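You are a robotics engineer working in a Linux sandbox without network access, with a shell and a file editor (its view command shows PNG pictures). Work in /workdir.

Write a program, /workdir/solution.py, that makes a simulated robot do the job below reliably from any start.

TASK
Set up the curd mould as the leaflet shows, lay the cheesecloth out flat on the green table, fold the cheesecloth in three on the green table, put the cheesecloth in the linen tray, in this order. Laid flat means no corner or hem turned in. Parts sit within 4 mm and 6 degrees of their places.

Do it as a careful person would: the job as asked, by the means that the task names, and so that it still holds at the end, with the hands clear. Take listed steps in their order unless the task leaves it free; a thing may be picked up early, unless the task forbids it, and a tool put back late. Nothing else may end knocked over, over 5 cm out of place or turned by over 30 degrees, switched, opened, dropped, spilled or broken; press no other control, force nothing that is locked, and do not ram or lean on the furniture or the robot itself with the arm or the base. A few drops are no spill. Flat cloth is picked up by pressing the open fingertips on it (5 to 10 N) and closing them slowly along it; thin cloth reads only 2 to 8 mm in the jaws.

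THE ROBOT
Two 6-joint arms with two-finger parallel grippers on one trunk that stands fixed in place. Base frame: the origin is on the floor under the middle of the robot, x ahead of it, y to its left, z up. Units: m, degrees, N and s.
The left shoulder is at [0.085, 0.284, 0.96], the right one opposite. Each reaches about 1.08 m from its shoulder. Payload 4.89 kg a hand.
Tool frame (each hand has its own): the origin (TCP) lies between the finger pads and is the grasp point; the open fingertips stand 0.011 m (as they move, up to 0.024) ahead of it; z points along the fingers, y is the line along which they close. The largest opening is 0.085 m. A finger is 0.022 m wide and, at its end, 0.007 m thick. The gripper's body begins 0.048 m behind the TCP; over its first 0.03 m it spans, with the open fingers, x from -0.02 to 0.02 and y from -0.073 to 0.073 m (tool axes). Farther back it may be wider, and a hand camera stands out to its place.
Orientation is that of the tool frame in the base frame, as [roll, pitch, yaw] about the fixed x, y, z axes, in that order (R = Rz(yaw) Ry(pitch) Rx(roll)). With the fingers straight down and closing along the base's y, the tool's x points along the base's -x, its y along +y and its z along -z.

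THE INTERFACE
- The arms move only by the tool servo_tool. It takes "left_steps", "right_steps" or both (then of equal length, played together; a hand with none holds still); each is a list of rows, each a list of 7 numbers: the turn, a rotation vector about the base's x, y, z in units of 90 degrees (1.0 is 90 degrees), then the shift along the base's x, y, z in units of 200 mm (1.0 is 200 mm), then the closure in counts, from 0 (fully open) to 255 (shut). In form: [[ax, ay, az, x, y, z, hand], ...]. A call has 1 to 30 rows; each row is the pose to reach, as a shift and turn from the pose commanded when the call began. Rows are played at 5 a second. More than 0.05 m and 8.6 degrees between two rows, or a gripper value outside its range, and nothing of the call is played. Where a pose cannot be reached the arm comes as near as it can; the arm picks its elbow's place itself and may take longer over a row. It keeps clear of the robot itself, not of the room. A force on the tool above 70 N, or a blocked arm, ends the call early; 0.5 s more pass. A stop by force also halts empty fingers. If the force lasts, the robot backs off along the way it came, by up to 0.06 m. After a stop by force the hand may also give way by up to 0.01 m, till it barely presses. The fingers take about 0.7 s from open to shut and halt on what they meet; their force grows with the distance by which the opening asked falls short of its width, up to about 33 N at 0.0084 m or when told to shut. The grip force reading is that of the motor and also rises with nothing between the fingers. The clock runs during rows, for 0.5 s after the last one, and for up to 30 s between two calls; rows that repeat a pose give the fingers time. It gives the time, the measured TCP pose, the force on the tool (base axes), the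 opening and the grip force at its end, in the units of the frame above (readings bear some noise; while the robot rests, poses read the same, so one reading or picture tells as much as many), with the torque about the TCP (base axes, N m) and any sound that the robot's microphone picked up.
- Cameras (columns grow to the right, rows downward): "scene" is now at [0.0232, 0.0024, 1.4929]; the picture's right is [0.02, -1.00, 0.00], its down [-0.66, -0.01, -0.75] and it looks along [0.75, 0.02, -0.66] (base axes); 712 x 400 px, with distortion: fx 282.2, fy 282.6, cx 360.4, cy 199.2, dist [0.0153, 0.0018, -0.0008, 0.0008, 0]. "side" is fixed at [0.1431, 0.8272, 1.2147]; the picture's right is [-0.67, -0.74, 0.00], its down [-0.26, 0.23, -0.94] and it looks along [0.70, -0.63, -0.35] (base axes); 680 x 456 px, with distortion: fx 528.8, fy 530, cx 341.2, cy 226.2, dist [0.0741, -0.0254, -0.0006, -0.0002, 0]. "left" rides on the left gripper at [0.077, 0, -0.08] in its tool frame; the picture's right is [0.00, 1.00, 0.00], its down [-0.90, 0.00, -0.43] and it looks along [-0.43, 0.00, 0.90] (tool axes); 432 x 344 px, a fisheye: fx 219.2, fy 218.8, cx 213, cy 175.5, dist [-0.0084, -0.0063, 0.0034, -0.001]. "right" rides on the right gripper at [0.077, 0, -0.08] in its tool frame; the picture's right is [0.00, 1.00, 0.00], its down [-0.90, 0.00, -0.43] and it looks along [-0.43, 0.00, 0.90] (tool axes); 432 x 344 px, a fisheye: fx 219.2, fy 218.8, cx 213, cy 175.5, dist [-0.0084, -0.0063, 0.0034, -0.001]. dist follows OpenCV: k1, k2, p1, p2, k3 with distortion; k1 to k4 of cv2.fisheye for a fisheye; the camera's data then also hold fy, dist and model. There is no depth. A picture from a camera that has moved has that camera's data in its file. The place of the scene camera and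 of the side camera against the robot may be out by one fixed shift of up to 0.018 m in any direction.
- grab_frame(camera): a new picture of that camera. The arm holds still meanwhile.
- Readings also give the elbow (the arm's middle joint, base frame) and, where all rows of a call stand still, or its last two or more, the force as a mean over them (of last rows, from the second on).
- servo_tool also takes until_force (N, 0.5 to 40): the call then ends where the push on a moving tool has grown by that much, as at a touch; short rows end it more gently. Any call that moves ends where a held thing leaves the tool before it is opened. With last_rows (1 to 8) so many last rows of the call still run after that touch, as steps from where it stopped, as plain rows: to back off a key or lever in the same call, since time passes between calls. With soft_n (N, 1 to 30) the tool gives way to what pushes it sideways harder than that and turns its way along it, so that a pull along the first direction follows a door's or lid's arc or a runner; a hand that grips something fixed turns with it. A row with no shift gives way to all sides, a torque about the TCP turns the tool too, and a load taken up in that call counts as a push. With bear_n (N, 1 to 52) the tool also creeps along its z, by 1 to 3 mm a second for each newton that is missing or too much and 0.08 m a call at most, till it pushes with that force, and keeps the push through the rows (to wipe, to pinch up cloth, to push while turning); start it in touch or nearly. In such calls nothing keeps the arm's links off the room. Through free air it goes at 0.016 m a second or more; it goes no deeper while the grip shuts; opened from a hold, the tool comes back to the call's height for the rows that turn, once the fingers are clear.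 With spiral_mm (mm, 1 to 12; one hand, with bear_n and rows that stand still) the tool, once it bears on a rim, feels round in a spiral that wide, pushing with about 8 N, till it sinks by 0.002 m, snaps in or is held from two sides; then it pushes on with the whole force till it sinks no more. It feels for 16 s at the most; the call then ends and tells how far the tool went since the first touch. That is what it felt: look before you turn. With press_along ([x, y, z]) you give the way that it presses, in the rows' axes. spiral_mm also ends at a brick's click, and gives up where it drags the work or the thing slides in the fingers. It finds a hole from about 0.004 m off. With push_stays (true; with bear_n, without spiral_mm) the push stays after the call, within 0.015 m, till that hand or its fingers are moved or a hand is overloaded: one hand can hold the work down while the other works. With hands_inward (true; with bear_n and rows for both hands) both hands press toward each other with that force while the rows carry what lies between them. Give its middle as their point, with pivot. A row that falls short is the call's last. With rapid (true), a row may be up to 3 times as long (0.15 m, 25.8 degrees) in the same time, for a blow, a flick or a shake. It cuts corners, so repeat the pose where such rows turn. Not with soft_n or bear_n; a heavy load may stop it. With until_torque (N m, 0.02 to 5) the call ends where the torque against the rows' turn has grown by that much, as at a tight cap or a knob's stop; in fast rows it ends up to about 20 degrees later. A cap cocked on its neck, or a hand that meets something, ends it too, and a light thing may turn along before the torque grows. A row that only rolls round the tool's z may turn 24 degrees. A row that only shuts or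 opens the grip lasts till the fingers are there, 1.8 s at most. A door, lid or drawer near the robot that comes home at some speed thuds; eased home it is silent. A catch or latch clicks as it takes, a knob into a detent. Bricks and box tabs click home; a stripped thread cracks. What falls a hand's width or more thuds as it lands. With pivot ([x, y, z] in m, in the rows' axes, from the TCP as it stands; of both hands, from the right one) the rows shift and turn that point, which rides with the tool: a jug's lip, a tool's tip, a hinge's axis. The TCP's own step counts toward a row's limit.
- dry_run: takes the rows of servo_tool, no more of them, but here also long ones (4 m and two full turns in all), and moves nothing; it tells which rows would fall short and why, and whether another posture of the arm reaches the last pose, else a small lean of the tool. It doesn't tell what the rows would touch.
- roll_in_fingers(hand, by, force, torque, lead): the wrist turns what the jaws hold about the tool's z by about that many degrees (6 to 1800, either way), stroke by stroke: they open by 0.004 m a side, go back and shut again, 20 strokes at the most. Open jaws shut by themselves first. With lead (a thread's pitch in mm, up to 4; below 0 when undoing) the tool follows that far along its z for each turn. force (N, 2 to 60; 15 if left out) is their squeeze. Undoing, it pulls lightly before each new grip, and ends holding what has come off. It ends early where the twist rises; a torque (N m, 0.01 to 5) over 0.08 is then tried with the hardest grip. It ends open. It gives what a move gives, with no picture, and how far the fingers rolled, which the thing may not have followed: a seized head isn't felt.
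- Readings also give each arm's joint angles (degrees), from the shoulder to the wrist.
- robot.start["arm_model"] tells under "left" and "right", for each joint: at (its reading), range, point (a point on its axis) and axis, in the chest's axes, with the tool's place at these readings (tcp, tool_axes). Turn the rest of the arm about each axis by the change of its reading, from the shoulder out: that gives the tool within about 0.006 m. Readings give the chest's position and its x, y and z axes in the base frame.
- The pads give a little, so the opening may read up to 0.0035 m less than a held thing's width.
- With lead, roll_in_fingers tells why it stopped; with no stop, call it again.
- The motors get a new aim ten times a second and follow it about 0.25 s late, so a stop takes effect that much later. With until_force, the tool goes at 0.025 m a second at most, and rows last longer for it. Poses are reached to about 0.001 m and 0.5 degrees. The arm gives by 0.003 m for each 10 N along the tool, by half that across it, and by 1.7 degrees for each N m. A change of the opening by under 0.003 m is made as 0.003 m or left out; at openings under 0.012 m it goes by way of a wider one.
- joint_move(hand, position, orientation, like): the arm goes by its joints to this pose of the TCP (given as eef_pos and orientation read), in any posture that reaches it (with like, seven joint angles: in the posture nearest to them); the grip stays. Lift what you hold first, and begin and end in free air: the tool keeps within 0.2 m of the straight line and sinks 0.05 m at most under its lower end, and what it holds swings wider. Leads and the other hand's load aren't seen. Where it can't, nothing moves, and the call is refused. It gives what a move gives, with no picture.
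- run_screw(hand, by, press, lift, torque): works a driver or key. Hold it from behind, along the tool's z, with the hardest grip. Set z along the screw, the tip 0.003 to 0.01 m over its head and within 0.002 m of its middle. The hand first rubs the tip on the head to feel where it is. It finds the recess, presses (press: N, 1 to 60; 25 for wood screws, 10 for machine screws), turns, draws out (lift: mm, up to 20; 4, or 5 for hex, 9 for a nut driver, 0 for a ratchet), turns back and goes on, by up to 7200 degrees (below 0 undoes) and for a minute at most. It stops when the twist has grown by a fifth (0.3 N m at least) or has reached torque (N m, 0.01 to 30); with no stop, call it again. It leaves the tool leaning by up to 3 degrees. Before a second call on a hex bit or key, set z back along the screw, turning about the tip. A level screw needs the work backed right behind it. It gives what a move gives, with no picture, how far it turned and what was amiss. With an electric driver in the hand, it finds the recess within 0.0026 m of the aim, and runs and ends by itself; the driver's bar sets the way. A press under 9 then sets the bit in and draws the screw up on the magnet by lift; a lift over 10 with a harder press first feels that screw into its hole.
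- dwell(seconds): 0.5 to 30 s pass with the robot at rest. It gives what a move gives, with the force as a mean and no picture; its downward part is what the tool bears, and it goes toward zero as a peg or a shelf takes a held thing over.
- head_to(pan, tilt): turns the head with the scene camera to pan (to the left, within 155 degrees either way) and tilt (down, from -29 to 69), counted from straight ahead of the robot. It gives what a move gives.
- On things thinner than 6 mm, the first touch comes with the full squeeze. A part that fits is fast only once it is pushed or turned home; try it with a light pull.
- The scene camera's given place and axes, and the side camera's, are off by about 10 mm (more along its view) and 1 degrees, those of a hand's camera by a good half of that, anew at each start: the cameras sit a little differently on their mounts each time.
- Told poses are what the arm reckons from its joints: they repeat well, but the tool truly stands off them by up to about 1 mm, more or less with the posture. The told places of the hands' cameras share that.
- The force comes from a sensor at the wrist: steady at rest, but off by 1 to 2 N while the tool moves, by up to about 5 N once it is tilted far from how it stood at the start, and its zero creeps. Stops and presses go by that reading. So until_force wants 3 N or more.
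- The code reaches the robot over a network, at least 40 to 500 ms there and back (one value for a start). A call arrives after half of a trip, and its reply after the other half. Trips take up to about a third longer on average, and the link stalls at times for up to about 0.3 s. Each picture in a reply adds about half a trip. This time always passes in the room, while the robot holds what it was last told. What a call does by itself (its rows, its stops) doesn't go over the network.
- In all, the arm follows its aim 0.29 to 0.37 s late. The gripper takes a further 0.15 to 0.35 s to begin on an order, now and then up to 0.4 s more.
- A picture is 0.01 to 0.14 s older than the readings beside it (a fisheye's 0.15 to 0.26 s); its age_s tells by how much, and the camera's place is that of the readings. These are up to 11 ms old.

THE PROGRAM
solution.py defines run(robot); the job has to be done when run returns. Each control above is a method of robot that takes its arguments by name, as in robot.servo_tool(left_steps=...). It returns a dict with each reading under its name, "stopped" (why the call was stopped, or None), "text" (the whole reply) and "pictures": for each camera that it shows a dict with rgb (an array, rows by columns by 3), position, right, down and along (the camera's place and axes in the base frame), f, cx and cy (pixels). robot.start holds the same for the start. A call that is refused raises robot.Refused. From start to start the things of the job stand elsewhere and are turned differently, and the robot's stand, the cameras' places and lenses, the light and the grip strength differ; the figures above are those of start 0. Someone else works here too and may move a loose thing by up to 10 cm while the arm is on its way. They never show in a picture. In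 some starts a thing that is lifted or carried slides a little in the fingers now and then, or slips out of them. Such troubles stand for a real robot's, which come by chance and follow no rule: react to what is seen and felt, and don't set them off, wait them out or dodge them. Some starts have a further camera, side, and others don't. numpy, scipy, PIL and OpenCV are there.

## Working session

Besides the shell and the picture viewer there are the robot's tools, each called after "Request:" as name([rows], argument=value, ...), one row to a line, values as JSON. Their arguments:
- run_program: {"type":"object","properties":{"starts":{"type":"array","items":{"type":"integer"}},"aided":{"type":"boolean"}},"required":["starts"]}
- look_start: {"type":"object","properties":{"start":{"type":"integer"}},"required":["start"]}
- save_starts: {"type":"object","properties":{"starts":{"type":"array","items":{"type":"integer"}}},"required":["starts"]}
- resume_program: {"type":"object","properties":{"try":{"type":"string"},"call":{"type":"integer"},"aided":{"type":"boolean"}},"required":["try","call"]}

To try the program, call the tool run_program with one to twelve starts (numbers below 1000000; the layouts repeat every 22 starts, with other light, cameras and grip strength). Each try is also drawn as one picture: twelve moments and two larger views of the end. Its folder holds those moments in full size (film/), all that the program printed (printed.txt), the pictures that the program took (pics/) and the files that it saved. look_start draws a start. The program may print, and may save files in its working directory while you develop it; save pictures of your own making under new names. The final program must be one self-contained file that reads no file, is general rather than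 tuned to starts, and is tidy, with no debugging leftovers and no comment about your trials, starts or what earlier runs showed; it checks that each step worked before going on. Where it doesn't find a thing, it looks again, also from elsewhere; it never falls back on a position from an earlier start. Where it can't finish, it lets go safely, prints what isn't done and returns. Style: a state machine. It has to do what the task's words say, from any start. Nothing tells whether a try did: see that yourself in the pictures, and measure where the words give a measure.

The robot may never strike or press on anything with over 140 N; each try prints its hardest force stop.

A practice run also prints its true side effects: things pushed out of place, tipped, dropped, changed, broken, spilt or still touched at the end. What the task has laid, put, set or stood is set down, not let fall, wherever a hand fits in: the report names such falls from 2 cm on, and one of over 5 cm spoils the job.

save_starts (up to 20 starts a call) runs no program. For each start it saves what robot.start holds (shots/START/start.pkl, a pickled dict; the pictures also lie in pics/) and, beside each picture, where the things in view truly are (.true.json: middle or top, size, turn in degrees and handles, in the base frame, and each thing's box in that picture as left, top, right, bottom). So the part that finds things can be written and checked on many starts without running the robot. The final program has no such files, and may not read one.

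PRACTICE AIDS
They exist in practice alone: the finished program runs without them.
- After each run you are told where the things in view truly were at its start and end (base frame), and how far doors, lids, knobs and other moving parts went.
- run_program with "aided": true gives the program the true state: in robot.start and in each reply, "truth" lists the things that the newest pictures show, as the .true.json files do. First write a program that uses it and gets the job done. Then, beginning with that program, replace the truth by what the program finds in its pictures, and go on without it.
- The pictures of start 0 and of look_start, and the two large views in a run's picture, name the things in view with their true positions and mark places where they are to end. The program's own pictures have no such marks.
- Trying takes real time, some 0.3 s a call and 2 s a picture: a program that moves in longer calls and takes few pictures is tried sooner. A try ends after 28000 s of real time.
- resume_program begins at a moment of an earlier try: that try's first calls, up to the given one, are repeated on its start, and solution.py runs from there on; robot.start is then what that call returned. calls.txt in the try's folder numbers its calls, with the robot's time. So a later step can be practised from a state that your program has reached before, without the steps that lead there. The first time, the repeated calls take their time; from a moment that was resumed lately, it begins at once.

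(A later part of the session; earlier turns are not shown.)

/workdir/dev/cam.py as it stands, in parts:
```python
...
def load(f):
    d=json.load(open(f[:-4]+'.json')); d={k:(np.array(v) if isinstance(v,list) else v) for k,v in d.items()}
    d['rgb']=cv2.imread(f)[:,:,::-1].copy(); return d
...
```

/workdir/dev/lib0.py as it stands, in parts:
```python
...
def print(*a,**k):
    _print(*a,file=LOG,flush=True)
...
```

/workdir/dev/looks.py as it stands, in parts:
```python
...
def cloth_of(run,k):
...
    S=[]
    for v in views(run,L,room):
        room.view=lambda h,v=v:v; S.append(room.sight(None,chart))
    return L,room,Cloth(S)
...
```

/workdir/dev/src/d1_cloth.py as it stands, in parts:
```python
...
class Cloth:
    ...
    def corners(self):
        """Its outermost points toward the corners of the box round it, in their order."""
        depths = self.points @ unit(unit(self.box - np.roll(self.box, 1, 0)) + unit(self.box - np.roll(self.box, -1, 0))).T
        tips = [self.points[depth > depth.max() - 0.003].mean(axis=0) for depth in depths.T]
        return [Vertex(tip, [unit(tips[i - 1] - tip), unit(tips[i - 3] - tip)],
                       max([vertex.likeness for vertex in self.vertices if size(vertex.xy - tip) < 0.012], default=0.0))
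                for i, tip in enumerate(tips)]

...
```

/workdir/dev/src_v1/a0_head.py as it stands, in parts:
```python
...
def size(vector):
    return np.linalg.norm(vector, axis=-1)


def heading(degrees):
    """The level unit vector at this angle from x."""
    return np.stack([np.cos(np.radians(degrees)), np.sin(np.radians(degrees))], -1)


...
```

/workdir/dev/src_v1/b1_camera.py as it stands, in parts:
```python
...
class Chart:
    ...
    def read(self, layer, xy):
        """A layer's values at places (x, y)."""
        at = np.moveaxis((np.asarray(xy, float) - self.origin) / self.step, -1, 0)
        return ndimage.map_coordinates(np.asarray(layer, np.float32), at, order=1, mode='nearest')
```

```bash
cd /workdir; cat dev/t_flat.py; cat dev/looks.py; cat dev/x6.py; cat dev/snaps.py; cat dev/load.py
```

```text
exec(open('/workdir/dev/looks.py').read().split("if __name__")[0])
import re,multiprocessing
def one(a):
    run,k=a
    L,room,c=cloth_of(run,k); cs=c.corners(); P=np.array([q.xy for q in cs]); T=np.array(L['truth']['own_corners'])
    ang=[360*np.mean(c.chart.read(c.mask,q.xy+0.035*heading(np.arange(0,360,3)))) for q in cs]
    tc=[np.argmin(size(T[:,:2]-p)) for p in P]
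    o=np.argsort(P[:,0]+0.3*P[:,1])
    return (L['truth']['lies_open'],'%s:%d %.2f a%.2f free %d flat %d side %.3f diag %.3f ang %s off %s z %s tside %s'%(run[4:].replace('start',''),k,L['truth']['lies_open'],c.share,room.on_free_table(c),c.lies_flat(),size(P-np.roll(P,1,0)).min(),size(P-np.roll(P,2,0)).min(),np.int32(ang)[o],np.int32(1000*size(T[tc,:2]-P))[o],np.int32(1000*T[tc,2]-740)[o],np.int32(1000*min(size(T-np.roll(T,1,0))))))
J=[(d[5:],k) for d in sorted(glob.glob('runs/'+sys.argv[1]+'_start*')) for k,L in enumerate(pickle.load(open(d+'/looks.pkl','rb'))) if L['truth'] and L['truth']['lies_open']>=0.97]
with multiprocessing.get_context('fork').Pool(2) as p: out=p.map(one,J)
print(len(out))
for _,o in sorted(out): print(o)
"""looks.py RUN:idx,idx ... [size] [per]  -> v/a.png"""
exec(open('/workdir/dev/load.py').read())
_h=open('/workdir/dev/hooks.py').read(); exec(_h[_h.index('def _unplain'):_h.index("_wrap(Room, 'look_from'")])
def get(run,k):
    L=_unplain(pickle.load(open(f'/workdir/runs/{run}/looks.pkl','rb'))[k])
    room=Room.__new__(Room); vars(room).update(L['room'])
    return L,room
def nlooks(run): return len(pickle.load(open(f'/workdir/runs/{run}/looks.pkl','rb')))
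def views(run,L,room): return [View(load(f'/workdir/runs/{run}/pics/{p}'),room.mounts[p[4:-4]]) for p in L['pics']]
def cloth_of(run,k):
    L,room=get(run,k); middle=L.get('y',np.mean(room.lane()))
    chart=Chart(room.edge-0.03,room.edge+0.55,middle-0.36,middle+0.36,L.get('z',room.level)+0.001,0.00125)
    S=[]
    for v in views(run,L,room):
        room.view=lambda h,v=v:v; S.append(room.sight(None,chart))
    return L,room,Cloth(S)
def top(run,L,room,c,half,px):
    ch=Chart(c[0]-half,c[0]+half,c[1]-half,c[1]+half,L.get('z',room.level)+0.001,2*half/px); best=np.full(ch.xy.shape[:2],-1e9); im=np.zeros(best.shape+(3,))
    for v in views(run,L,room):
        col,seen=v.sample(ch.points); r=ch.points-v.place; q=np.where(seen,-size(r)**2/-r[...,2],-1e9); m=q>best; im[m]=col[m]; best[m]=q[m]
    return ch,np.clip(im,0,255).astype(np.uint8)[::-1,::-1,::-1].copy()
def tile(run,k,px=400,half=0.22,marks=True):
    L,room=get(run,k); t=L['truth'] or dict(centre=cloth_of(run,k)[2].middle,own_corners=[],lies_open=0,top_z=0.74); c=np.array(t['centre'][:2]); ch,im=top(run,L,room,c,half,px); im=cv2.resize(im,(px,px))
    P=lambda xy:(int(round((c[1]+half-xy[1])/ch.step-1)),int(round((c[0]+half-xy[0])/ch.step-1)))
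    for i,q in enumerate(t['own_corners']):
        cv2.circle(im,P(q),3,(0,0,255),1); cv2.putText(im,'%d:%d'%(i,round(1000*q[2]-740)),P(q),0,0.35,(0,0,255))
    for h,xy,inw,ok in L.get('pinch',[]):
        cv2.line(im,P(np.array(xy)-0.031*np.array(inw)),P(np.array(xy)+0.031*np.array(inw)),(0,200,255) if ok else (0,0,0),1)
    cv2.putText(im,'%s:%d %d%% z%d'%(run[4:].replace('start',''),k,100*t['lies_open'],1000*t['top_z']-740),(3,14),0,0.45,(0,255,255))
    return im
def montage(T,per):
    T=T+[np.zeros_like(T[0])]*(-len(T)%per); cv2.imwrite('/workdir/v/a.png',np.vstack([np.hstack(T[i:i+per]) for i in range(0,len(T),per)]))
if __name__=='__main__':
    n=[int(a) for a in sys.argv[1:] if a.isdigit()]+[400,4][len([a for a in sys.argv[1:] if a.isdigit()]):]
    T=[]
    for a in sys.argv[1:]:
        if ':' in a:
            r,ks=a.split(':'); T+=[tile(r,int(k),n[0]) for k in (ks.split(',') if ks else range(nlooks(r)))]
    montage(T,n[1])
_R = np.random.default_rng(START); _stow, _fold, _check, _over = Job.stow, Job.fold, Job.check_cloth, Handler.over_tray
SOFT, HARD = 3300, 4500
def _on_table(self, span, aside, height):
    middle = np.array([self.room.edge + 0.19, np.mean(self.room.lane()) - 0.05 + aside])
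    poses = {h: reaching(h, Pose([*(middle - [SIDE[h] * span / 2, 0]), self.room.level + height], 0, (0, -30), SHUT)) for h in HANDS}
    return kept_apart(poses) if None not in poses.values() else None
def _tidy(job):
    m, along, L, W = job.cloth.frame(); T = np.array(_TRUTH['cheesecloth']['own_corners'])
    v = np.sort((T[:, :2] - m) @ left_of(along))
    note('   STRIP L %.3f W %.3f hems %s z %s top %.3f' % (L, W, np.int32(1000 * np.r_[v[:2] + W / 2, W / 2 - v[2:]]), np.int32(1000 * T[:, 2] - 740), _TRUTH['cheesecloth']['top_z']))
    return job.cloth.lies_folded() and v[1] + W / 2 < 0.04 and W / 2 - v[2] < 0.04
def fold(job):
    job.handler.CARRY = _R.choice([0.155, 0.17]); note('FOLD', job.handler.CARRY); job.trials = 0
    return _fold(job)
def stow(job):
    H, arms = job.handler, job.arms
    tidy = _tidy(job)
    if time.time() - _T0 > SOFT and tidy:
        H.DEPTH, H.TILT, H.LOOSE = 0.06, 4, 0.028; note('REAL'); Handler.over_tray = _over
        r = _stow(job); return r
    if not tidy: return 'check_cloth'
    H.DEPTH, H.TILT, H.LOOSE = _R.choice([0.044, 0.06, 0.072]), _R.choice([0, 5]), _R.choice([0.028, 0.014]); job.trials += 1
    Handler.over_tray = _on_table
    ok = H.take_strip(job.cloth); w = [arms.width(h) for h in HANDS]
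    note('TRIAL', len(_LOOKS), job.trials, H.DEPTH, H.TILT, H.LOOSE, ok, w)
    if not ok: H.let_go(HANDS); return 'check_fold'
    arms.go({**{h: arms.pose(h).at_height(job.room.level + 0.15) for h in HANDS}, 'step': 0.025})
    arms.picture('left'); arms.picture('right'); T = np.array(_TRUTH['cheesecloth']['own_corners'])
    note('   SNAP', _PICS[-2:], [np.int32(1000 * (np.sort(T[size(T[:, :2] - arms.pose(h).tip[:2]) < 0.14, 2]) - arms.pose(h).tip[2])).tolist() for h in HANDS])
    H.lay_in_tray()
    return 'check_fold'
def check(job): return 'finish' if time.time() - _T0 > HARD else _check(job)
_ct = Job.check_tray
def ct(job):
    r = _ct(job)
    if job.cloth.found: _tidy(job)
    return r
Job.stow, Job.fold, Job.check_cloth, Job.check_tray = stow, fold, check, ct
import sys,re,cv2,numpy as np
r=sys.argv[1]; P=[re.findall(r"'(\d+_\w+\.png)'",l) for l in open(f'runs/{r}/log.txt') if 'SNAP' in l]
rows=[np.hstack([cv2.resize(cv2.imread(f'runs/{r}/pics/{p[k]}')[20:330,66:366],None,fx=0.8,fy=0.8) for p in P]) for k in range(len(P[0]))]
cv2.imwrite('v/b.png',np.vstack(rows))
import glob,sys,json,pickle,time,os
sys.path.insert(0,'/workdir/dev')
from cam import load
for _f in sorted(glob.glob('/workdir/dev/src/*.py')): exec(compile(open(_f).read(),_f,'exec'))
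np.set_printoptions(precision=2,suppress=True,linewidth=170)
NAMES={'board':'draining board','mould':'white curd mould','follower':'wooden follower','tray':'cheese tray'}
def true_things(s):
    T={}
    for f in glob.glob(f'/workdir/shots/{s%22}/pics/*.true.json'):
        for t in json.load(open(f))['things']: T[t['name']]=t
    out={}
    for k,n in NAMES.items():
        if n in T:
            t=T[n]; c=t.get('centre') or t['top']
            out[k]=Thing(k,[c[0],c[1],0.74],Rot.from_euler('z',t['yaw']+(90 if k=='tray' else 0),degrees=True))
    return out
```

```bash
cd /workdir; for d in runs/034_*; do echo $d $(grep -h '^SUM' $d/log.txt | cut -c1-700); done; grep -h -E 'TRIAL|STRIP|SNAP|FOLD' runs/034_*/log.txt | cut -c1-200
```

```text
runs/034_start44 SUM m+ in f+ in 17 [x+ c1+] E 56 [c2- c1+] 59 [c3+ c0+] N 75 > 75 [c3+ c0+] O 59 > 59 [c2+ c1+] E 97 [c3+ c0+] O 78 > 100 [c3+ c0+] O 80 > 101 ! T 94 [c3+ c0+] O 81 > 99 [+ +] F 36(120x333) [+ +] S 32(104x339) [+ +] S 30(103x340) [+ +] S 32(110x355) 32 [c0+ c1+] N 50 [c0+ x+] N 47 [x+] T 24 [x+ c0+] E 40 [c1+ c3+] N 39 [c0+ x+] E 84 [c1+ c2+] O 76 > 99 [c1+ c2+] O 83 > 100 [c0+ c3+] E 96 [c1+ c2+] O 82 > 99 [c1+ c2+] O 77 > 99 [c0+ c3+] E 96 [c1+ c2+] O 78 > 99 [c1+ c2+] O 80 > 80 [c1+ c2+] O 61 > 99 [c0+ c3+] E
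runs/034_start45 SUM m+ ! m- m+ in f+ in 15 [x+ x-] 17 [c3+] T 36 [x+ c0+] E 54 [x+ c1+] N 43 [c1+] T 34 [x+ x+] E 49 [c1+ c0+] N 88 > 96 [x+ c0+] O 74 > 98 [c1+ c0+] O 80 > 99 [c2+ c3+] E 88 [c1+ c0+] O 78 > 98 [c1+ c0+] O 80 > 99 [c2+ c3+] E 93 [c1+ c0+] O 80 > 99 [c1+ c0+] O 80 > 99 [c2+ c3+] E 89 [c1+ c0+] O 78 > 98 [c1+ c0+] O 80 > 98 [c2+ c3+] E 90 [c1+ c0+] O 80 > 97 [c1+ c0+] O 78 > 99 [c2+ c3+] E 89 [c1+ c0+] O 79 > 98 [c1+ c0+] O 80 > 98 [c2+ x+] E 85 [c2+ x+] E 82 [c2+ x+] E
runs/034_start46 SUM m+ in f- f+ in 17 [x+ x+] N 30 [c2+ c0+] E 49 [c2+ c3+] E 41 [c1+ x+] E 36 [x+ c0+] N 62 > 62 [c1+ c0+] N 63 > 70 [c1+ c0+] O 49 [c2+ c3+] E 70 [c1+ c0+] O 70 > 95 [c1+ c0+] O 74 > 94 [c2+ c3+] E 96 [c1+ c0+] O 82 > 99 [c1+ c0+] O 79 > 100 [c2+ c3+] E 94 [c1+ c0+] O 79 > 100 [c1+ c0+] O 80 > 100 [c2+ c3+] E 95 [c1+ c0+] O 80 > 99 [c1+ c0+] O 81 > 100 [c2+ c3+] E 95 [c1+ c0+] O 80 > 99 [c1+ c0+] O 80 > 100 [c2+ c3+] E 97 [c1+ c0+] O 79 > 100 [c1+ c0+] O 80 > 100 [c2+ c3+] E 96 [c1+ c0+] O
runs/034_start47 SUM m+ in f- f+ in 16 [x+] T 37 [c0+ x+] N 56 > 56 [c0+ x+] N 70 > 83 [c0+ c3+] O 78 > 98 [c0+ c3+] O 79 > 99 [c1+ c2+] E 95 [c0+ c3+] O 79 > 99 [c0+ c3+] O 80 > 99 [c1+ c2+] E 96 [c0+ c3+] O 78 > 98 [c0+ c3+] O 81 > 98 [x+ c2+] E 93 [c0+ c3+] O 76 > 98 [c0+ c3+] O 78 > 98 [c1+ c2+] E 95 [c0+ c3+] O 79 > 98 [c0+ c3+] O 78 > 98 [c1+ c2+] E 95 [c0+ c3+] O 79 > 99 [c0+ c3+] O 75 > 98 [c1+ c2+] E 94 [c0+ c3+] O 79 > 99 [c0+ c3+] O 78 > 99 [c1+ c2+] E 95 [c0+ c3+] O 81 > 99 [c0+ c3+] O 80 > 99 [c1+ c2+] E
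runs/034_start51 SUM m- m+ in f+ in 15 [x+ c1+] N 36 [c2+ c0+] E 43 [x+ c1c3+] E 22 [c2+ c1+] E 28 [c0+] T 37 [x+] T 28 [c0+] T 25 [x+ c3+] N 42 [c2+] T 35 [x+ x+] E 41 [x+] T 21 [x+] T 29 [x+] T 34 [x+ c0+] E 31 [x+] T 28 [c0+] T 24 [c1+] T 27 [c1+ x+] E 48 [c0+ x+] E 33 [c1+ c2+] E 29 [c0+ c3+] N 24 [c2+] T 40 [c1+ c0+] E 90 > 87 [c2+ c3+] O 78 > 98 [c2+ c3+] O 77 > 98 [c1+ c0+] E 93 [c2+ c3+] O
runs/034_start52 SUM m+ in f+ in 15 [x+ c1+] N 47 [x+ c0+] E 52 [c1+ c0+] N 88 > 90 [c1+ c0+] O 69 > 90 [c1+ c0+] O 72 > 90 [c2+ x+] E 87 [c2+ c3+] E 84 [c1+ c0+] O 78 > 96 [c1+ c0+] O 79 > 97 [c2+ c3+] E 95 [c1+ c0+] O 77 > 99 [c1+ c0+] O 79 > 100 [c2+ c3+] E 91 [c2+ c3+] E 76 [c1+ x+] O 62 > 62 [c2+ c3+] E 69 [c3+] T 35 [x+] T 29 [x+] T 33 [x+] T 18 [x+] T 17 [c1+] T 20 [c0+ x+] E 23 [c0+ c3+] N 35 [x+] T 27 [x+] T 23 [x+ c0+] E 32 [c2+] T
runs/034_start54 SUM m+ in f+ in 17 [x+ c1+] N 31 [c2+ c0+] E 43 [x+ c0+] E 43 [c3+ x+] E 37 [c2+ x+] N 30 [c3+] T 47 [c1+ x+] E 76 > 70 [c2+ x+] N 51 [x+] T 27 [c1+ c2+] E 69 > 75 [c0+ c3+] O 78 > 99 [c0+ c3+] O 79 > 100 [c1+ c2+] E 95 > 89 [c0+ c3+] O 81 > 99 [c0+ c3+] O 76 > 99 [c1+ c2+] E 94 [c0+ c3+] O 80 > 99 [c0+ c3+] O 79 > 99 [c1+ c2+] E 96 > 93 [c0+ c3+] O 76 > 93 [c0+ c3+] O 77 > 100 [c1+ c2+] E 93 [c0+ c3+] O 75 > 94 [c0+ c3+] O 75 > 93 [c1+ c2+] E 88 > 87 [c0+ c3+] O 78 >
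runs/034_start55 SUM m- m+ in f+ in 17 [x+] T 29 [x+ c2+] N 42 [c1+ c2+] E 98 [+ +] F 33(119x322) 33 [c1+ x+] N 34 [c1+ c3+] E 25 [c2+] T 39 [x+] T 27 [x+ c2+] E 76 [c0+ c1+] O 65 > 65 [x+ c2+] E 73 [x+ c1+] O 63 > 81 [x+ c1+] O 52 [c3+ c2+] E 68 [x+ c1+] O 75 > 91 [x+ c1+] O 64 > 83 [x+ c2+] E 74 [x+ c1+] O 64 > 83 [x+ c1+] O 69 > 87 [c3+ c2+] E 95 [c0+ c1+] O 80 > 99 [+ +] F 35(116x326) [+ +] S 34(115x331)
runs/034_start57 SUM m+ in f+ in 19 [c1+] T 20 [c3+] T 35 [x+ c0+] E 46 [x+ c1+] N 69 > 80 [x+ x+] O 70 > 92 [x+ c1+] O 64 > 86 [x+ c0+] E 78 [c2+ c1+] O 60 > 76 [c2+ c1+] O 63 > 81 [c3+ x+] E 78 [c2+ c1+] O 61 > 81 [c2+ c1+] O 71 > 92 ! T 39 [x+ x+] E 54 [x+ x+] N 61 > 67 [c0+] T 26 [x+] T 28 [c2+] T 31 [c1c3+ c0+] E 94 [c2+ c3+] O 79 > 98 [c2+ c3+] O 81 > 99 [c1+ c0+] E 97 [c2+ c3+] O 79 > 98 [c2+ c3+] O 80 > 98 [c1+ c0+] E 94 [c2+ c3+] O 79 > 98 [c2+ c3+] O
runs/034_start60 SUM m+ in f+ in 17 [x+ c1+] E 55 [c0+ c1+] N 86 > 95 [+ +] F 36(120x325) [+ +] S 34(128x343) 34 [c0+ c3+] E 55 [c0+ c2+] E 63 [c1+ x+] N 84 > 91 [c1+ x+] O 74 > 98 [c1+ c2+] O 79 > 98 [c0+ c3+] E 97 [c1+ c2+] O 79 > 99 [c1+ c2+] O 80 > 98 [c0+ c3+] E 96 [c1+ c2+] O 77 > 98 [c1+ c2+] O 76 > 99 [c0+ c3+] E 95 [c1+ c2+] O 78 > 98 [c1+ c2+] O 77 > 97 [c0+ c3+] E 96 [c1+ c2+] O 79 > 98 [c1+ c2+] O 79 > 98 [c0+ c3+] E 96 [c1+ c2+] O 77 > 98 [c1+ c2+] O 77 > 98 [c0+ c3+] E 96 [c1+ c2+] O 78 > 99 [c1+ c2+] O 80 > 97 [c0+ c3+] E 96 [c1+ c2+] O 79 > 99 [c1+ c2+] O
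runs/034_start61 SUM m+ in f+ in 20 [x+ c1+] E 68 > 77 [c3+ c0+] O 79 > 99 [+ +] F 38(124x319) [+ +] S 63(210x322) 63 ! T 38 [c1+ x+] N 54 [x+ c0+] E 93 [c2+ c3+] O 79 > 99 ! T 29 [c1+ x+] E 47 [x+ x+] N 70 > 73 [c1+ c2+] E 87 [c0+ c3+] O 80 > 98 [c0+ c3+] O 79 > 99 [c1+ c2+] E 96 [c0+ c3+] O 73 > 99 [c0+ c3+] O 79 > 100 [c1+ c2+] E 95 [c0+ c3+] O 75 > 99 [c0+ c3+] O 79 > 99 [c1+ c2+] E 96 [c0+ c3+] O 80 > 99 [c0+ c3+] O 80 > 99 [c1+ c2+] E 96 [c0+ c3+] O 80 > 99 [c0+ c3+] O 78 > 99 [c1+ c2+] E 96 [c0+ c3+] O 78 > 98 [c0+ c3+] O 78 > 99 [c1+ c2+] E 92 [c0+ c3+] O 83 > 99 [c0+ c3+] O
runs/034_start62 SUM m+ in f+ in 19 ! T 32 [c0+ x+] E 33 [x+ c1+] E 21 [c0+ c2+] E 24 [c3+] T 51 [c0+ x+] E 31 [c1+ x+] E 23 [c1+ x+] E 30 [x+] T 23 [c0+ c2+] E 40 [c0+ c1+] N 84 > 93 [c0+ c1+] O 78 > 100 [+ +] F 34(109x330) [+ +] S 34(123x332) [+ +] S 31(122x301) 31 [c0+ c3+] E 99 [+ +] F 31(107x335) [+ +] S 38(130x343) 38 [c2+ c3+] N 32 [x+] T 25 [x+ c2+] E 39 [c3+ c2+] N 74 > 74 [c3+ x+] O 61 > 61 [c3+ x+] N 63 > 63 [c0+ x+] E 87 > 88 [c0+ x+] E 79 > 68 [c0+ c3+] N
FOLD 0.17
FOLD 0.155
   STRIP L 0.334 W 0.121 hems [13 18 21 14] z [ 1  5  8 19] top 0.763
TRIAL 16 1 0.072 0 0.014 True [0.0031, 0.0041]
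   SNAP ['374_left.png', '375_right.png'] [[-32, 50], [-55, 12]]
   STRIP L 0.339 W 0.105 hems [ 3 21 14 -1] z [ 1  1  4 20] top 0.768
TRIAL 17 2 0.06 0 0.014 True [0.0037, 0.0031]
   SNAP ['395_left.png', '396_right.png'] [[-56, 17], [-55, 9]]
   STRIP L 0.341 W 0.103 hems [10 12 26  3] z [ 1  8  3 14] top 0.771
TRIAL 18 3 0.06 0 0.014 True [0.0037, 0.0027]
   SNAP ['416_left.png', '417_right.png'] [[-57, 15], [-46, 1]]
FOLD 0.17
   STRIP L 0.323 W 0.119 hems [ 6 23 40 20] z [13 17  1  1] top 0.772
FOLD 0.17
   STRIP L 0.326 W 0.116 hems [15 21 25 15] z [ 2  5  1 12] top 0.766
   STRIP L 0.332 W 0.115 hems [ 0 63 22  3] z [22 10  7 28] top 0.775
FOLD 0.155
   STRIP L 0.325 W 0.120 hems [ 0  8 10  4] z [ 3 20  1 24] top 0.764
TRIAL 5 1 0.044 0 0.028 True [0.002, 0.0024]
   SNAP ['178_left.png', '179_right.png'] [[-128, 1], [-93, 26]]
FOLD 0.155
   STRIP L 0.319 W 0.125 hems [0 2 8 7] z [1 3 1 2] top 0.757
TRIAL 6 1 0.06 5 0.014 True [0.002, 0.002]
   SNAP ['196_left.png', '197_right.png'] [[-148, 3], [-147, 0]]
FOLD 0.155
FOLD 0.155
   STRIP L 0.330 W 0.110 hems [ 9 11 17 14] z [15  2  1 15] top 0.769
TRIAL 16 1 0.06 5 0.014 True [0.0029, 0.0023]
   SNAP ['410_left.png', '411_right.png'] [[-92, 28], [-76, 16]]
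   STRIP L 0.332 W 0.123 hems [ 2 28  3  1] z [9 6 1 5] top 0.763
TRIAL 17 2 0.072 5 0.028 True [0.0029, 0.0091]
   SNAP ['431_left.png', '432_right.png'] [[-105, 9], [-149, 15]]
   STRIP L 0.302 W 0.122 hems [ 6 58  0  0] z [1 1 1 1] top 0.783
FOLD 0.155
   STRIP L 0.336 W 0.107 hems [ 5 22 17  5] z [20 25  1  1] top 0.778
TRIAL 21 1 0.044 5 0.014 True [0.0023, 0.0016]
   SNAP ['500_left.png', '501_right.png'] [[-55, 22], [-149, -2]]
```

```bash
cd /workdir; cat > dev/t_ear.py <<'E'
exec(open('/workdir/dev/looks.py').read().split("if __name__")[0])
import re,multiprocessing
def one(a):
    run,k=a
    L,room,c=cloth_of(run,k); cs=c.corners(); P=np.array([q.xy for q in cs]); T=np.array(L['truth']['own_corners'])
    out=[]
    mid=(T[0,:2]+T[2,:2])/2
    for i in range(4):
        j=np.argmin(size(P-T[i,:2])); q=cs[j]
        ang=360*np.mean(c.chart.read(c.mask,q.xy+0.035*heading(np.arange(0,360,3))))
        m=mid if i%2 else T[:,:2].mean(0)
        out.append(dict(run=run,k=k,i=i,far=T[i,0]>mid[0],ang=ang,r=size(T[i,:2]-m),z=T[i,2]-0.74,mr=size(q.xy-c.middle),like=q.likeness,open=L['truth']['lies_open'],share=c.share,
             h=max([v.height for v in c.vertices if size(v.xy-q.xy)<0.02],default=0)))
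    return out
J=[(d[5:],k) for d in sorted(glob.glob('runs/'+sys.argv[1]+'_start*')) for k,L in enumerate(pickle.load(open(d+'/looks.pkl','rb'))) if L['truth'] and L['truth']['lies_open']>=0.97]
with multiprocessing.get_context('fork').Pool(2) as p: out=p.map(one,J)
pickle.dump(sum(out,[]),open('/tmp/ear.pkl','wb'))
E
time python dev/t_ear.py 034; python - <<'E'
import pickle,numpy as np
import matplotlib; 
E
python - <<'E'
import pickle,numpy as np
D=pickle.load(open('/tmp/ear.pkl','rb'))
print(len(D))
for odd in (0,1):
  for far in (0,1):
    S=[d for d in D if d['i']%2==odd and d['far']==far]
    print('odd',odd,'far',far,len(S))
    for lo,hi in ((0,175),(175,185),(185,192),(192,198),(198,204),(204,210),(210,230)):
        Q=[d for d in S if lo<=d['r']*1000<hi]
        if Q: print('  r',lo,hi,'n',len(Q),'z',np.int32(np.percentile([d['z']*1000 for d in Q],[10,50,90])),'ang',np.int32(np.percentile([d['ang'] for d in Q],[10,50,90])),'mr',np.int32(np.percentile([d['mr']*1000 for d in Q],[10,50,90])),'like',np.round(np.percentile([d['like'] for d in Q],[10,50,90]),2))
E
```

```text
420
odd 0 far 0 105
  r 204 210 n 1 z [1 1 1] ang [113 113 113] mr [211 211 211] like [0.32 0.32 0.32]
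  r 210 230 n 104 z [1 1 8] ang [102 108 113] mr [211 213 215] like [0.22 0.5  0.7 ]
odd 0 far 1 105
  r 198 204 n 1 z [1 1 1] ang [127 127 127] mr [203 203 203] like [0.27 0.27 0.27]
  r 204 210 n 6 z [1 1 1] ang [119 128 132] mr [201 204 207] like [0.   0.03 0.07]
  r 210 230 n 98 z [1 1 3] ang [ 97 109 117] mr [210 215 219] like [0.23 0.55 0.86]
odd 1 far 0 105
  r 185 192 n 5 z [14 17 22] ang [135 141 145] mr [194 198 198] like [0.   0.   0.01]
  r 192 198 n 8 z [16 17 17] ang [134 136 139] mr [200 201 202] like [0. 0. 0.]
  r 198 204 n 24 z [ 1  9 16] ang [128 133 138] mr [201 203 204] like [0.   0.   0.15]
  r 204 210 n 27 z [ 1  3 10] ang [110 124 131] mr [201 206 209] like [0.   0.13 0.54]
  r 210 230 n 41 z [1 2 5] ang [108 113 120] mr [207 210 212] like [0.07 0.31 0.55]
odd 1 far 1 105
  r 0 175 n 21 z [ 1  1 10] ang [134 148 170] mr [189 191 195] like [0.   0.   0.07]
  r 175 185 n 5 z [1 1 1] ang [140 161 168] mr [193 194 195] like [0. 0. 0.]
  r 185 192 n 9 z [1 1 1] ang [130 146 157] mr [191 197 201] like [0.   0.   0.14]
  r 192 198 n 4 z [ 1  5 10] ang [128 139 142] mr [197 201 203] like [0.   0.   0.02]
  r 198 204 n 19 z [ 1  8 12] ang [114 136 140] mr [199 202 205] like [0.   0.   0.17]
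  r 204 210 n 23 z [ 1  1 12] ang [118 129 136] mr [202 205 209] like [0.   0.07 0.32]
  r 210 230 n 24 z [1 1 3] ang [ 99 112 130] mr [206 210 215] like [0.   0.57 0.78]
real	0m49.491s
user	1m21.945s
sys	0m9.383s
Traceback (most recent call last):
  File "<stdin>", line 2, in <module>
ModuleNotFoundError: No module named 'matplotlib'
```

```bash
cd /workdir; python dev/looks.py 034_start55:9,11,12,14,15,16,18,20,21,23,25,26 034_start57:5,7,9,10,12,14,15,17 300 5
```

```text
(no output)
```

View /workdir/v/a.png

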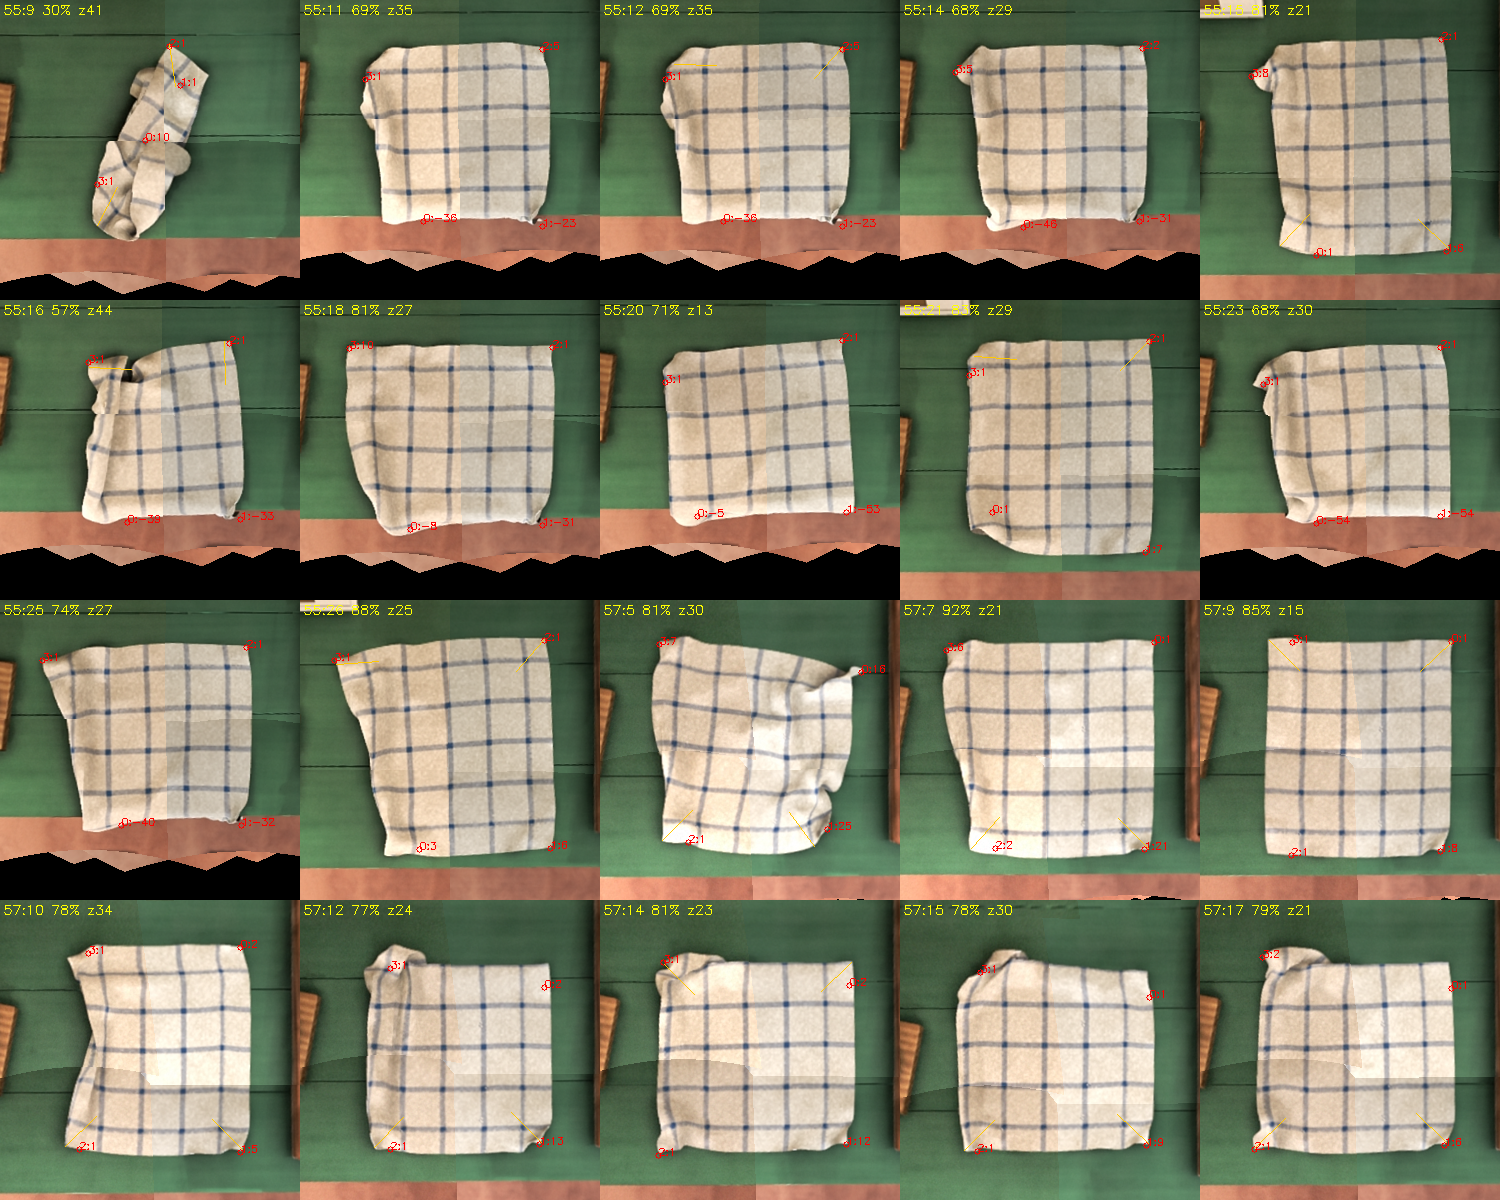

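```bash
cd /workdir; cat > dev/snaps.py <<'E'
import sys,re,cv2,numpy as np
P=[(r,re.findall(r"'(\d+_\w+\.png)'",l)) for r in sys.argv[1:] for l in open(f'runs/{r}/log.txt') if 'SNAP' in l]
rows=[np.hstack([cv2.resize(cv2.imread(f'runs/{r}/pics/{p[k]}')[0:344,50:382],None,fx=0.6,fy=0.6) for r,p in P]) for k in range(2)]
cv2.imwrite('v/b.png',np.vstack(rows))
E
python dev/snaps.py 034_start44 034_start60 034_start61 034_start62; grep -h -B3 -A1 'left the' runs/034_*/log.txt | cut -c1-260 | head -40
```

```text
#249 t=508 r=1347 n3  L [0.6264, 0.0441, 0.7757] F[0.1, 0.6, -0.6] w0.0663 g0 R [0.8901, 0.0444, 0.7751] F[0.1, 0.0, -0.1] w0.0663 g0 
#250 t=510 r=1352 n5 bear_n L [0.6265, 0.0441, 0.76] F[-0.1, 0.6, -0.3] w0.0663 g0 R [0.89, 0.0443, 0.7604] F[0.9, -0.7, 1.0] w0.0666 g0 
#251 t=512 r=1359 n5 bear_n L [0.6266, 0.0439, 0.7595] F[-1.2, 1.2, 7.4] w0.0666 g2 R [0.8903, 0.0447, 0.7599] F[0.0, -0.7, 7.1] w0.0673 g2 
#252 t=514 r=1367 n10 bear_n L [0.6274, 0.0438, 0.764] F[-0.5, 0.6, 4.6] w0.0456 g1 R [0.8901, 0.0465, 0.764] F[0.8, 0.1, 0.9] w0.0476 g0 stopped in row 2 (right hand): the held thing left the tool; the commanded pose is now the measured one
== recover
--
#38 t=79 r=142 n8 until_force L [0.8514, 0.3712, 0.8044] F[-0.1, -0.2, 1.0] w0.0341 g0 
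#39 t=81 r=145 n5  L [0.8514, 0.3712, 0.8046] F[0.4, 0.2, 0.7] w0.0065 g41 
#40 t=82 r=147 n2  L [0.8501, 0.3713, 0.8164] F[0.4, 0.5, -1.9] w0.0065 g41 
#41 t=86 r=153 n17  L [0.8119, 0.2135, 0.8418] F[0.2, 0.5, 0.7] w0.0000 g32 stopped in row 12 (left hand): the held thing left the tool; the commanded pose is now the measured one
== recover
--
#400 t=804 r=2373 n5 bear_n L [0.8709, -0.0138, 0.7604] F[-0.3, -0.7, 0.0] w0.0619 g0 R [0.896, -0.2682, 0.7596] F[0.4, -0.2, 1.0] w0.0615 g0 
#401 t=806 r=2377 n5 bear_n L [0.8704, -0.0145, 0.759] F[-1.2, -1.2, 6.9] w0.0628 g3 R [0.8962, -0.2681, 0.7594] F[-0.9, -1.1, 6.6] w0.0619 g2 
#402 t=810 r=2393 n10 bear_n L [0.8514, -0.0369, 0.7656] F[1.1, 0.2, 7.3] w0.0032 g6 R [0.8737, -0.2461, 0.7652] F[-0.9, 0.0, 8.8] w0.0017 g3 
#403 t=811 r=2401 n4  L [0.8508, -0.0378, 0.7858] F[-0.3, -0.7, -0.8] w0.0027 g4 R [0.8731, -0.2466, 0.7844] F[0.0, -0.2, -0.9] w0.0004 g0 stopped in row 4 (right hand): the held thing left the tool; the commanded pose is now the measured one
== recover
--
#188 t=306 r=707 n5 bear_n L [0.6348, -0.1232, 0.7616] F[-0.2, 0.5, 0.0] w0.0616 g0 R [0.9148, -0.1367, 0.7614] F[-0.4, -0.1, 0.2] w0.0616 g0 
#189 t=308 r=716 n5 bear_n L [0.635, -0.1232, 0.7587] F[-1.0, 0.4, 7.6] w0.0628 g2 R [0.9147, -0.137, 0.759] F[-1.3, -0.3, 7.1] w0.0628 g2 
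#190 t=312 r=748 n10 bear_n L [0.6563, -0.1452, 0.765] F[-1.2, 1.5, 7.5] w0.0020 g18 R [0.9108, -0.1666, 0.7654] F[0.2, 1.8, 9.4] w0.0068 g3 
#191 t=313 r=757 n4  L [0.6559, -0.1451, 0.7832] F[-0.3, 0.1, -0.9] w0.0020 g18 R [0.9104, -0.1677, 0.7819] F[-0.2, 0.1, -0.1] w0.0020 g20 stopped in row 4 (right hand): the held thing left the tool; the commanded pose is now the measured one
== recover
--
#282 t=490 r=1392 n5 bear_n L [0.6313, -0.0785, 0.7603] F[0.1, 0.0, -0.1] w0.0668 g0 R [0.8933, -0.0764, 0.7609] F[-0.1, -0.2, 0.0] w0.0664 g0 
#283 t=492 r=1398 n5 bear_n L [0.6318, -0.0787, 0.7588] F[-2.2, -0.2, 8.4] w0.0660 g3 R [0.8938, -0.076, 0.758] F[-1.2, -0.5, 6.9] w0.0676 g2 
#284 t=502 r=1444 n10 bear_n L [0.6325, -0.0791, 0.7655] F[0.9, -1.4, 6.0] w0.0076 g4 R [0.8936, -0.0757, 0.7653] F[-0.1, -0.2, 7.1] w0.0020 g20 
#285 t=503 r=1449 n4  L [0.6312, -0.0784, 0.7815] F[-0.4, 0.2, -0.8] w0.0020 g20 R [0.8935, -0.076, 0.7815] F[0.0, 0.1, -0.8] w0.0020 g20 stopped in row 4 (left hand): the held thing left the tool; the commanded pose is now the measured one
== recover
--
#75 t=134 r=230 n5 bear_n L [0.9143, -0.026, 0.7647] F[1.2, -0.3, 1.8] w0.0619 g0 R [0.7886, -0.1151, 0.7585] F[-0.9, -0.9, 6.7] w0.0624 g1 
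#76 t=136 r=237 n5 bear_n L [0.9139, -0.0267, 0.7618] F[0.8, 0.0, 6.3] w0.0624 g1 R [0.7885, -0.115, 0.7584] F[-1.4, -1.0, 8.5] w0.0629 g2 
#77 t=139 r=250 n10 bear_n L [0.8997, -0.053, 0.7671] F[0.2, 1.3, 8.0] w0.0031 g34 R [0.7978, -0.1427, 0.7642] F[0.2, 3.7, 6.3] w0.0000 g0 
#78 t=141 r=256 n4  L [0.8996, -0.0537, 0.7878] F[0.4, -0.5, 1.4] w0.0031 g34 R [0.7974, -0.144, 0.7856] F[0.4, -0.7, 0.4] w0.0000 g0 stopped in row 4 (right hand): the held thing left the tool; the commanded pose is now the measured one
== recover
```

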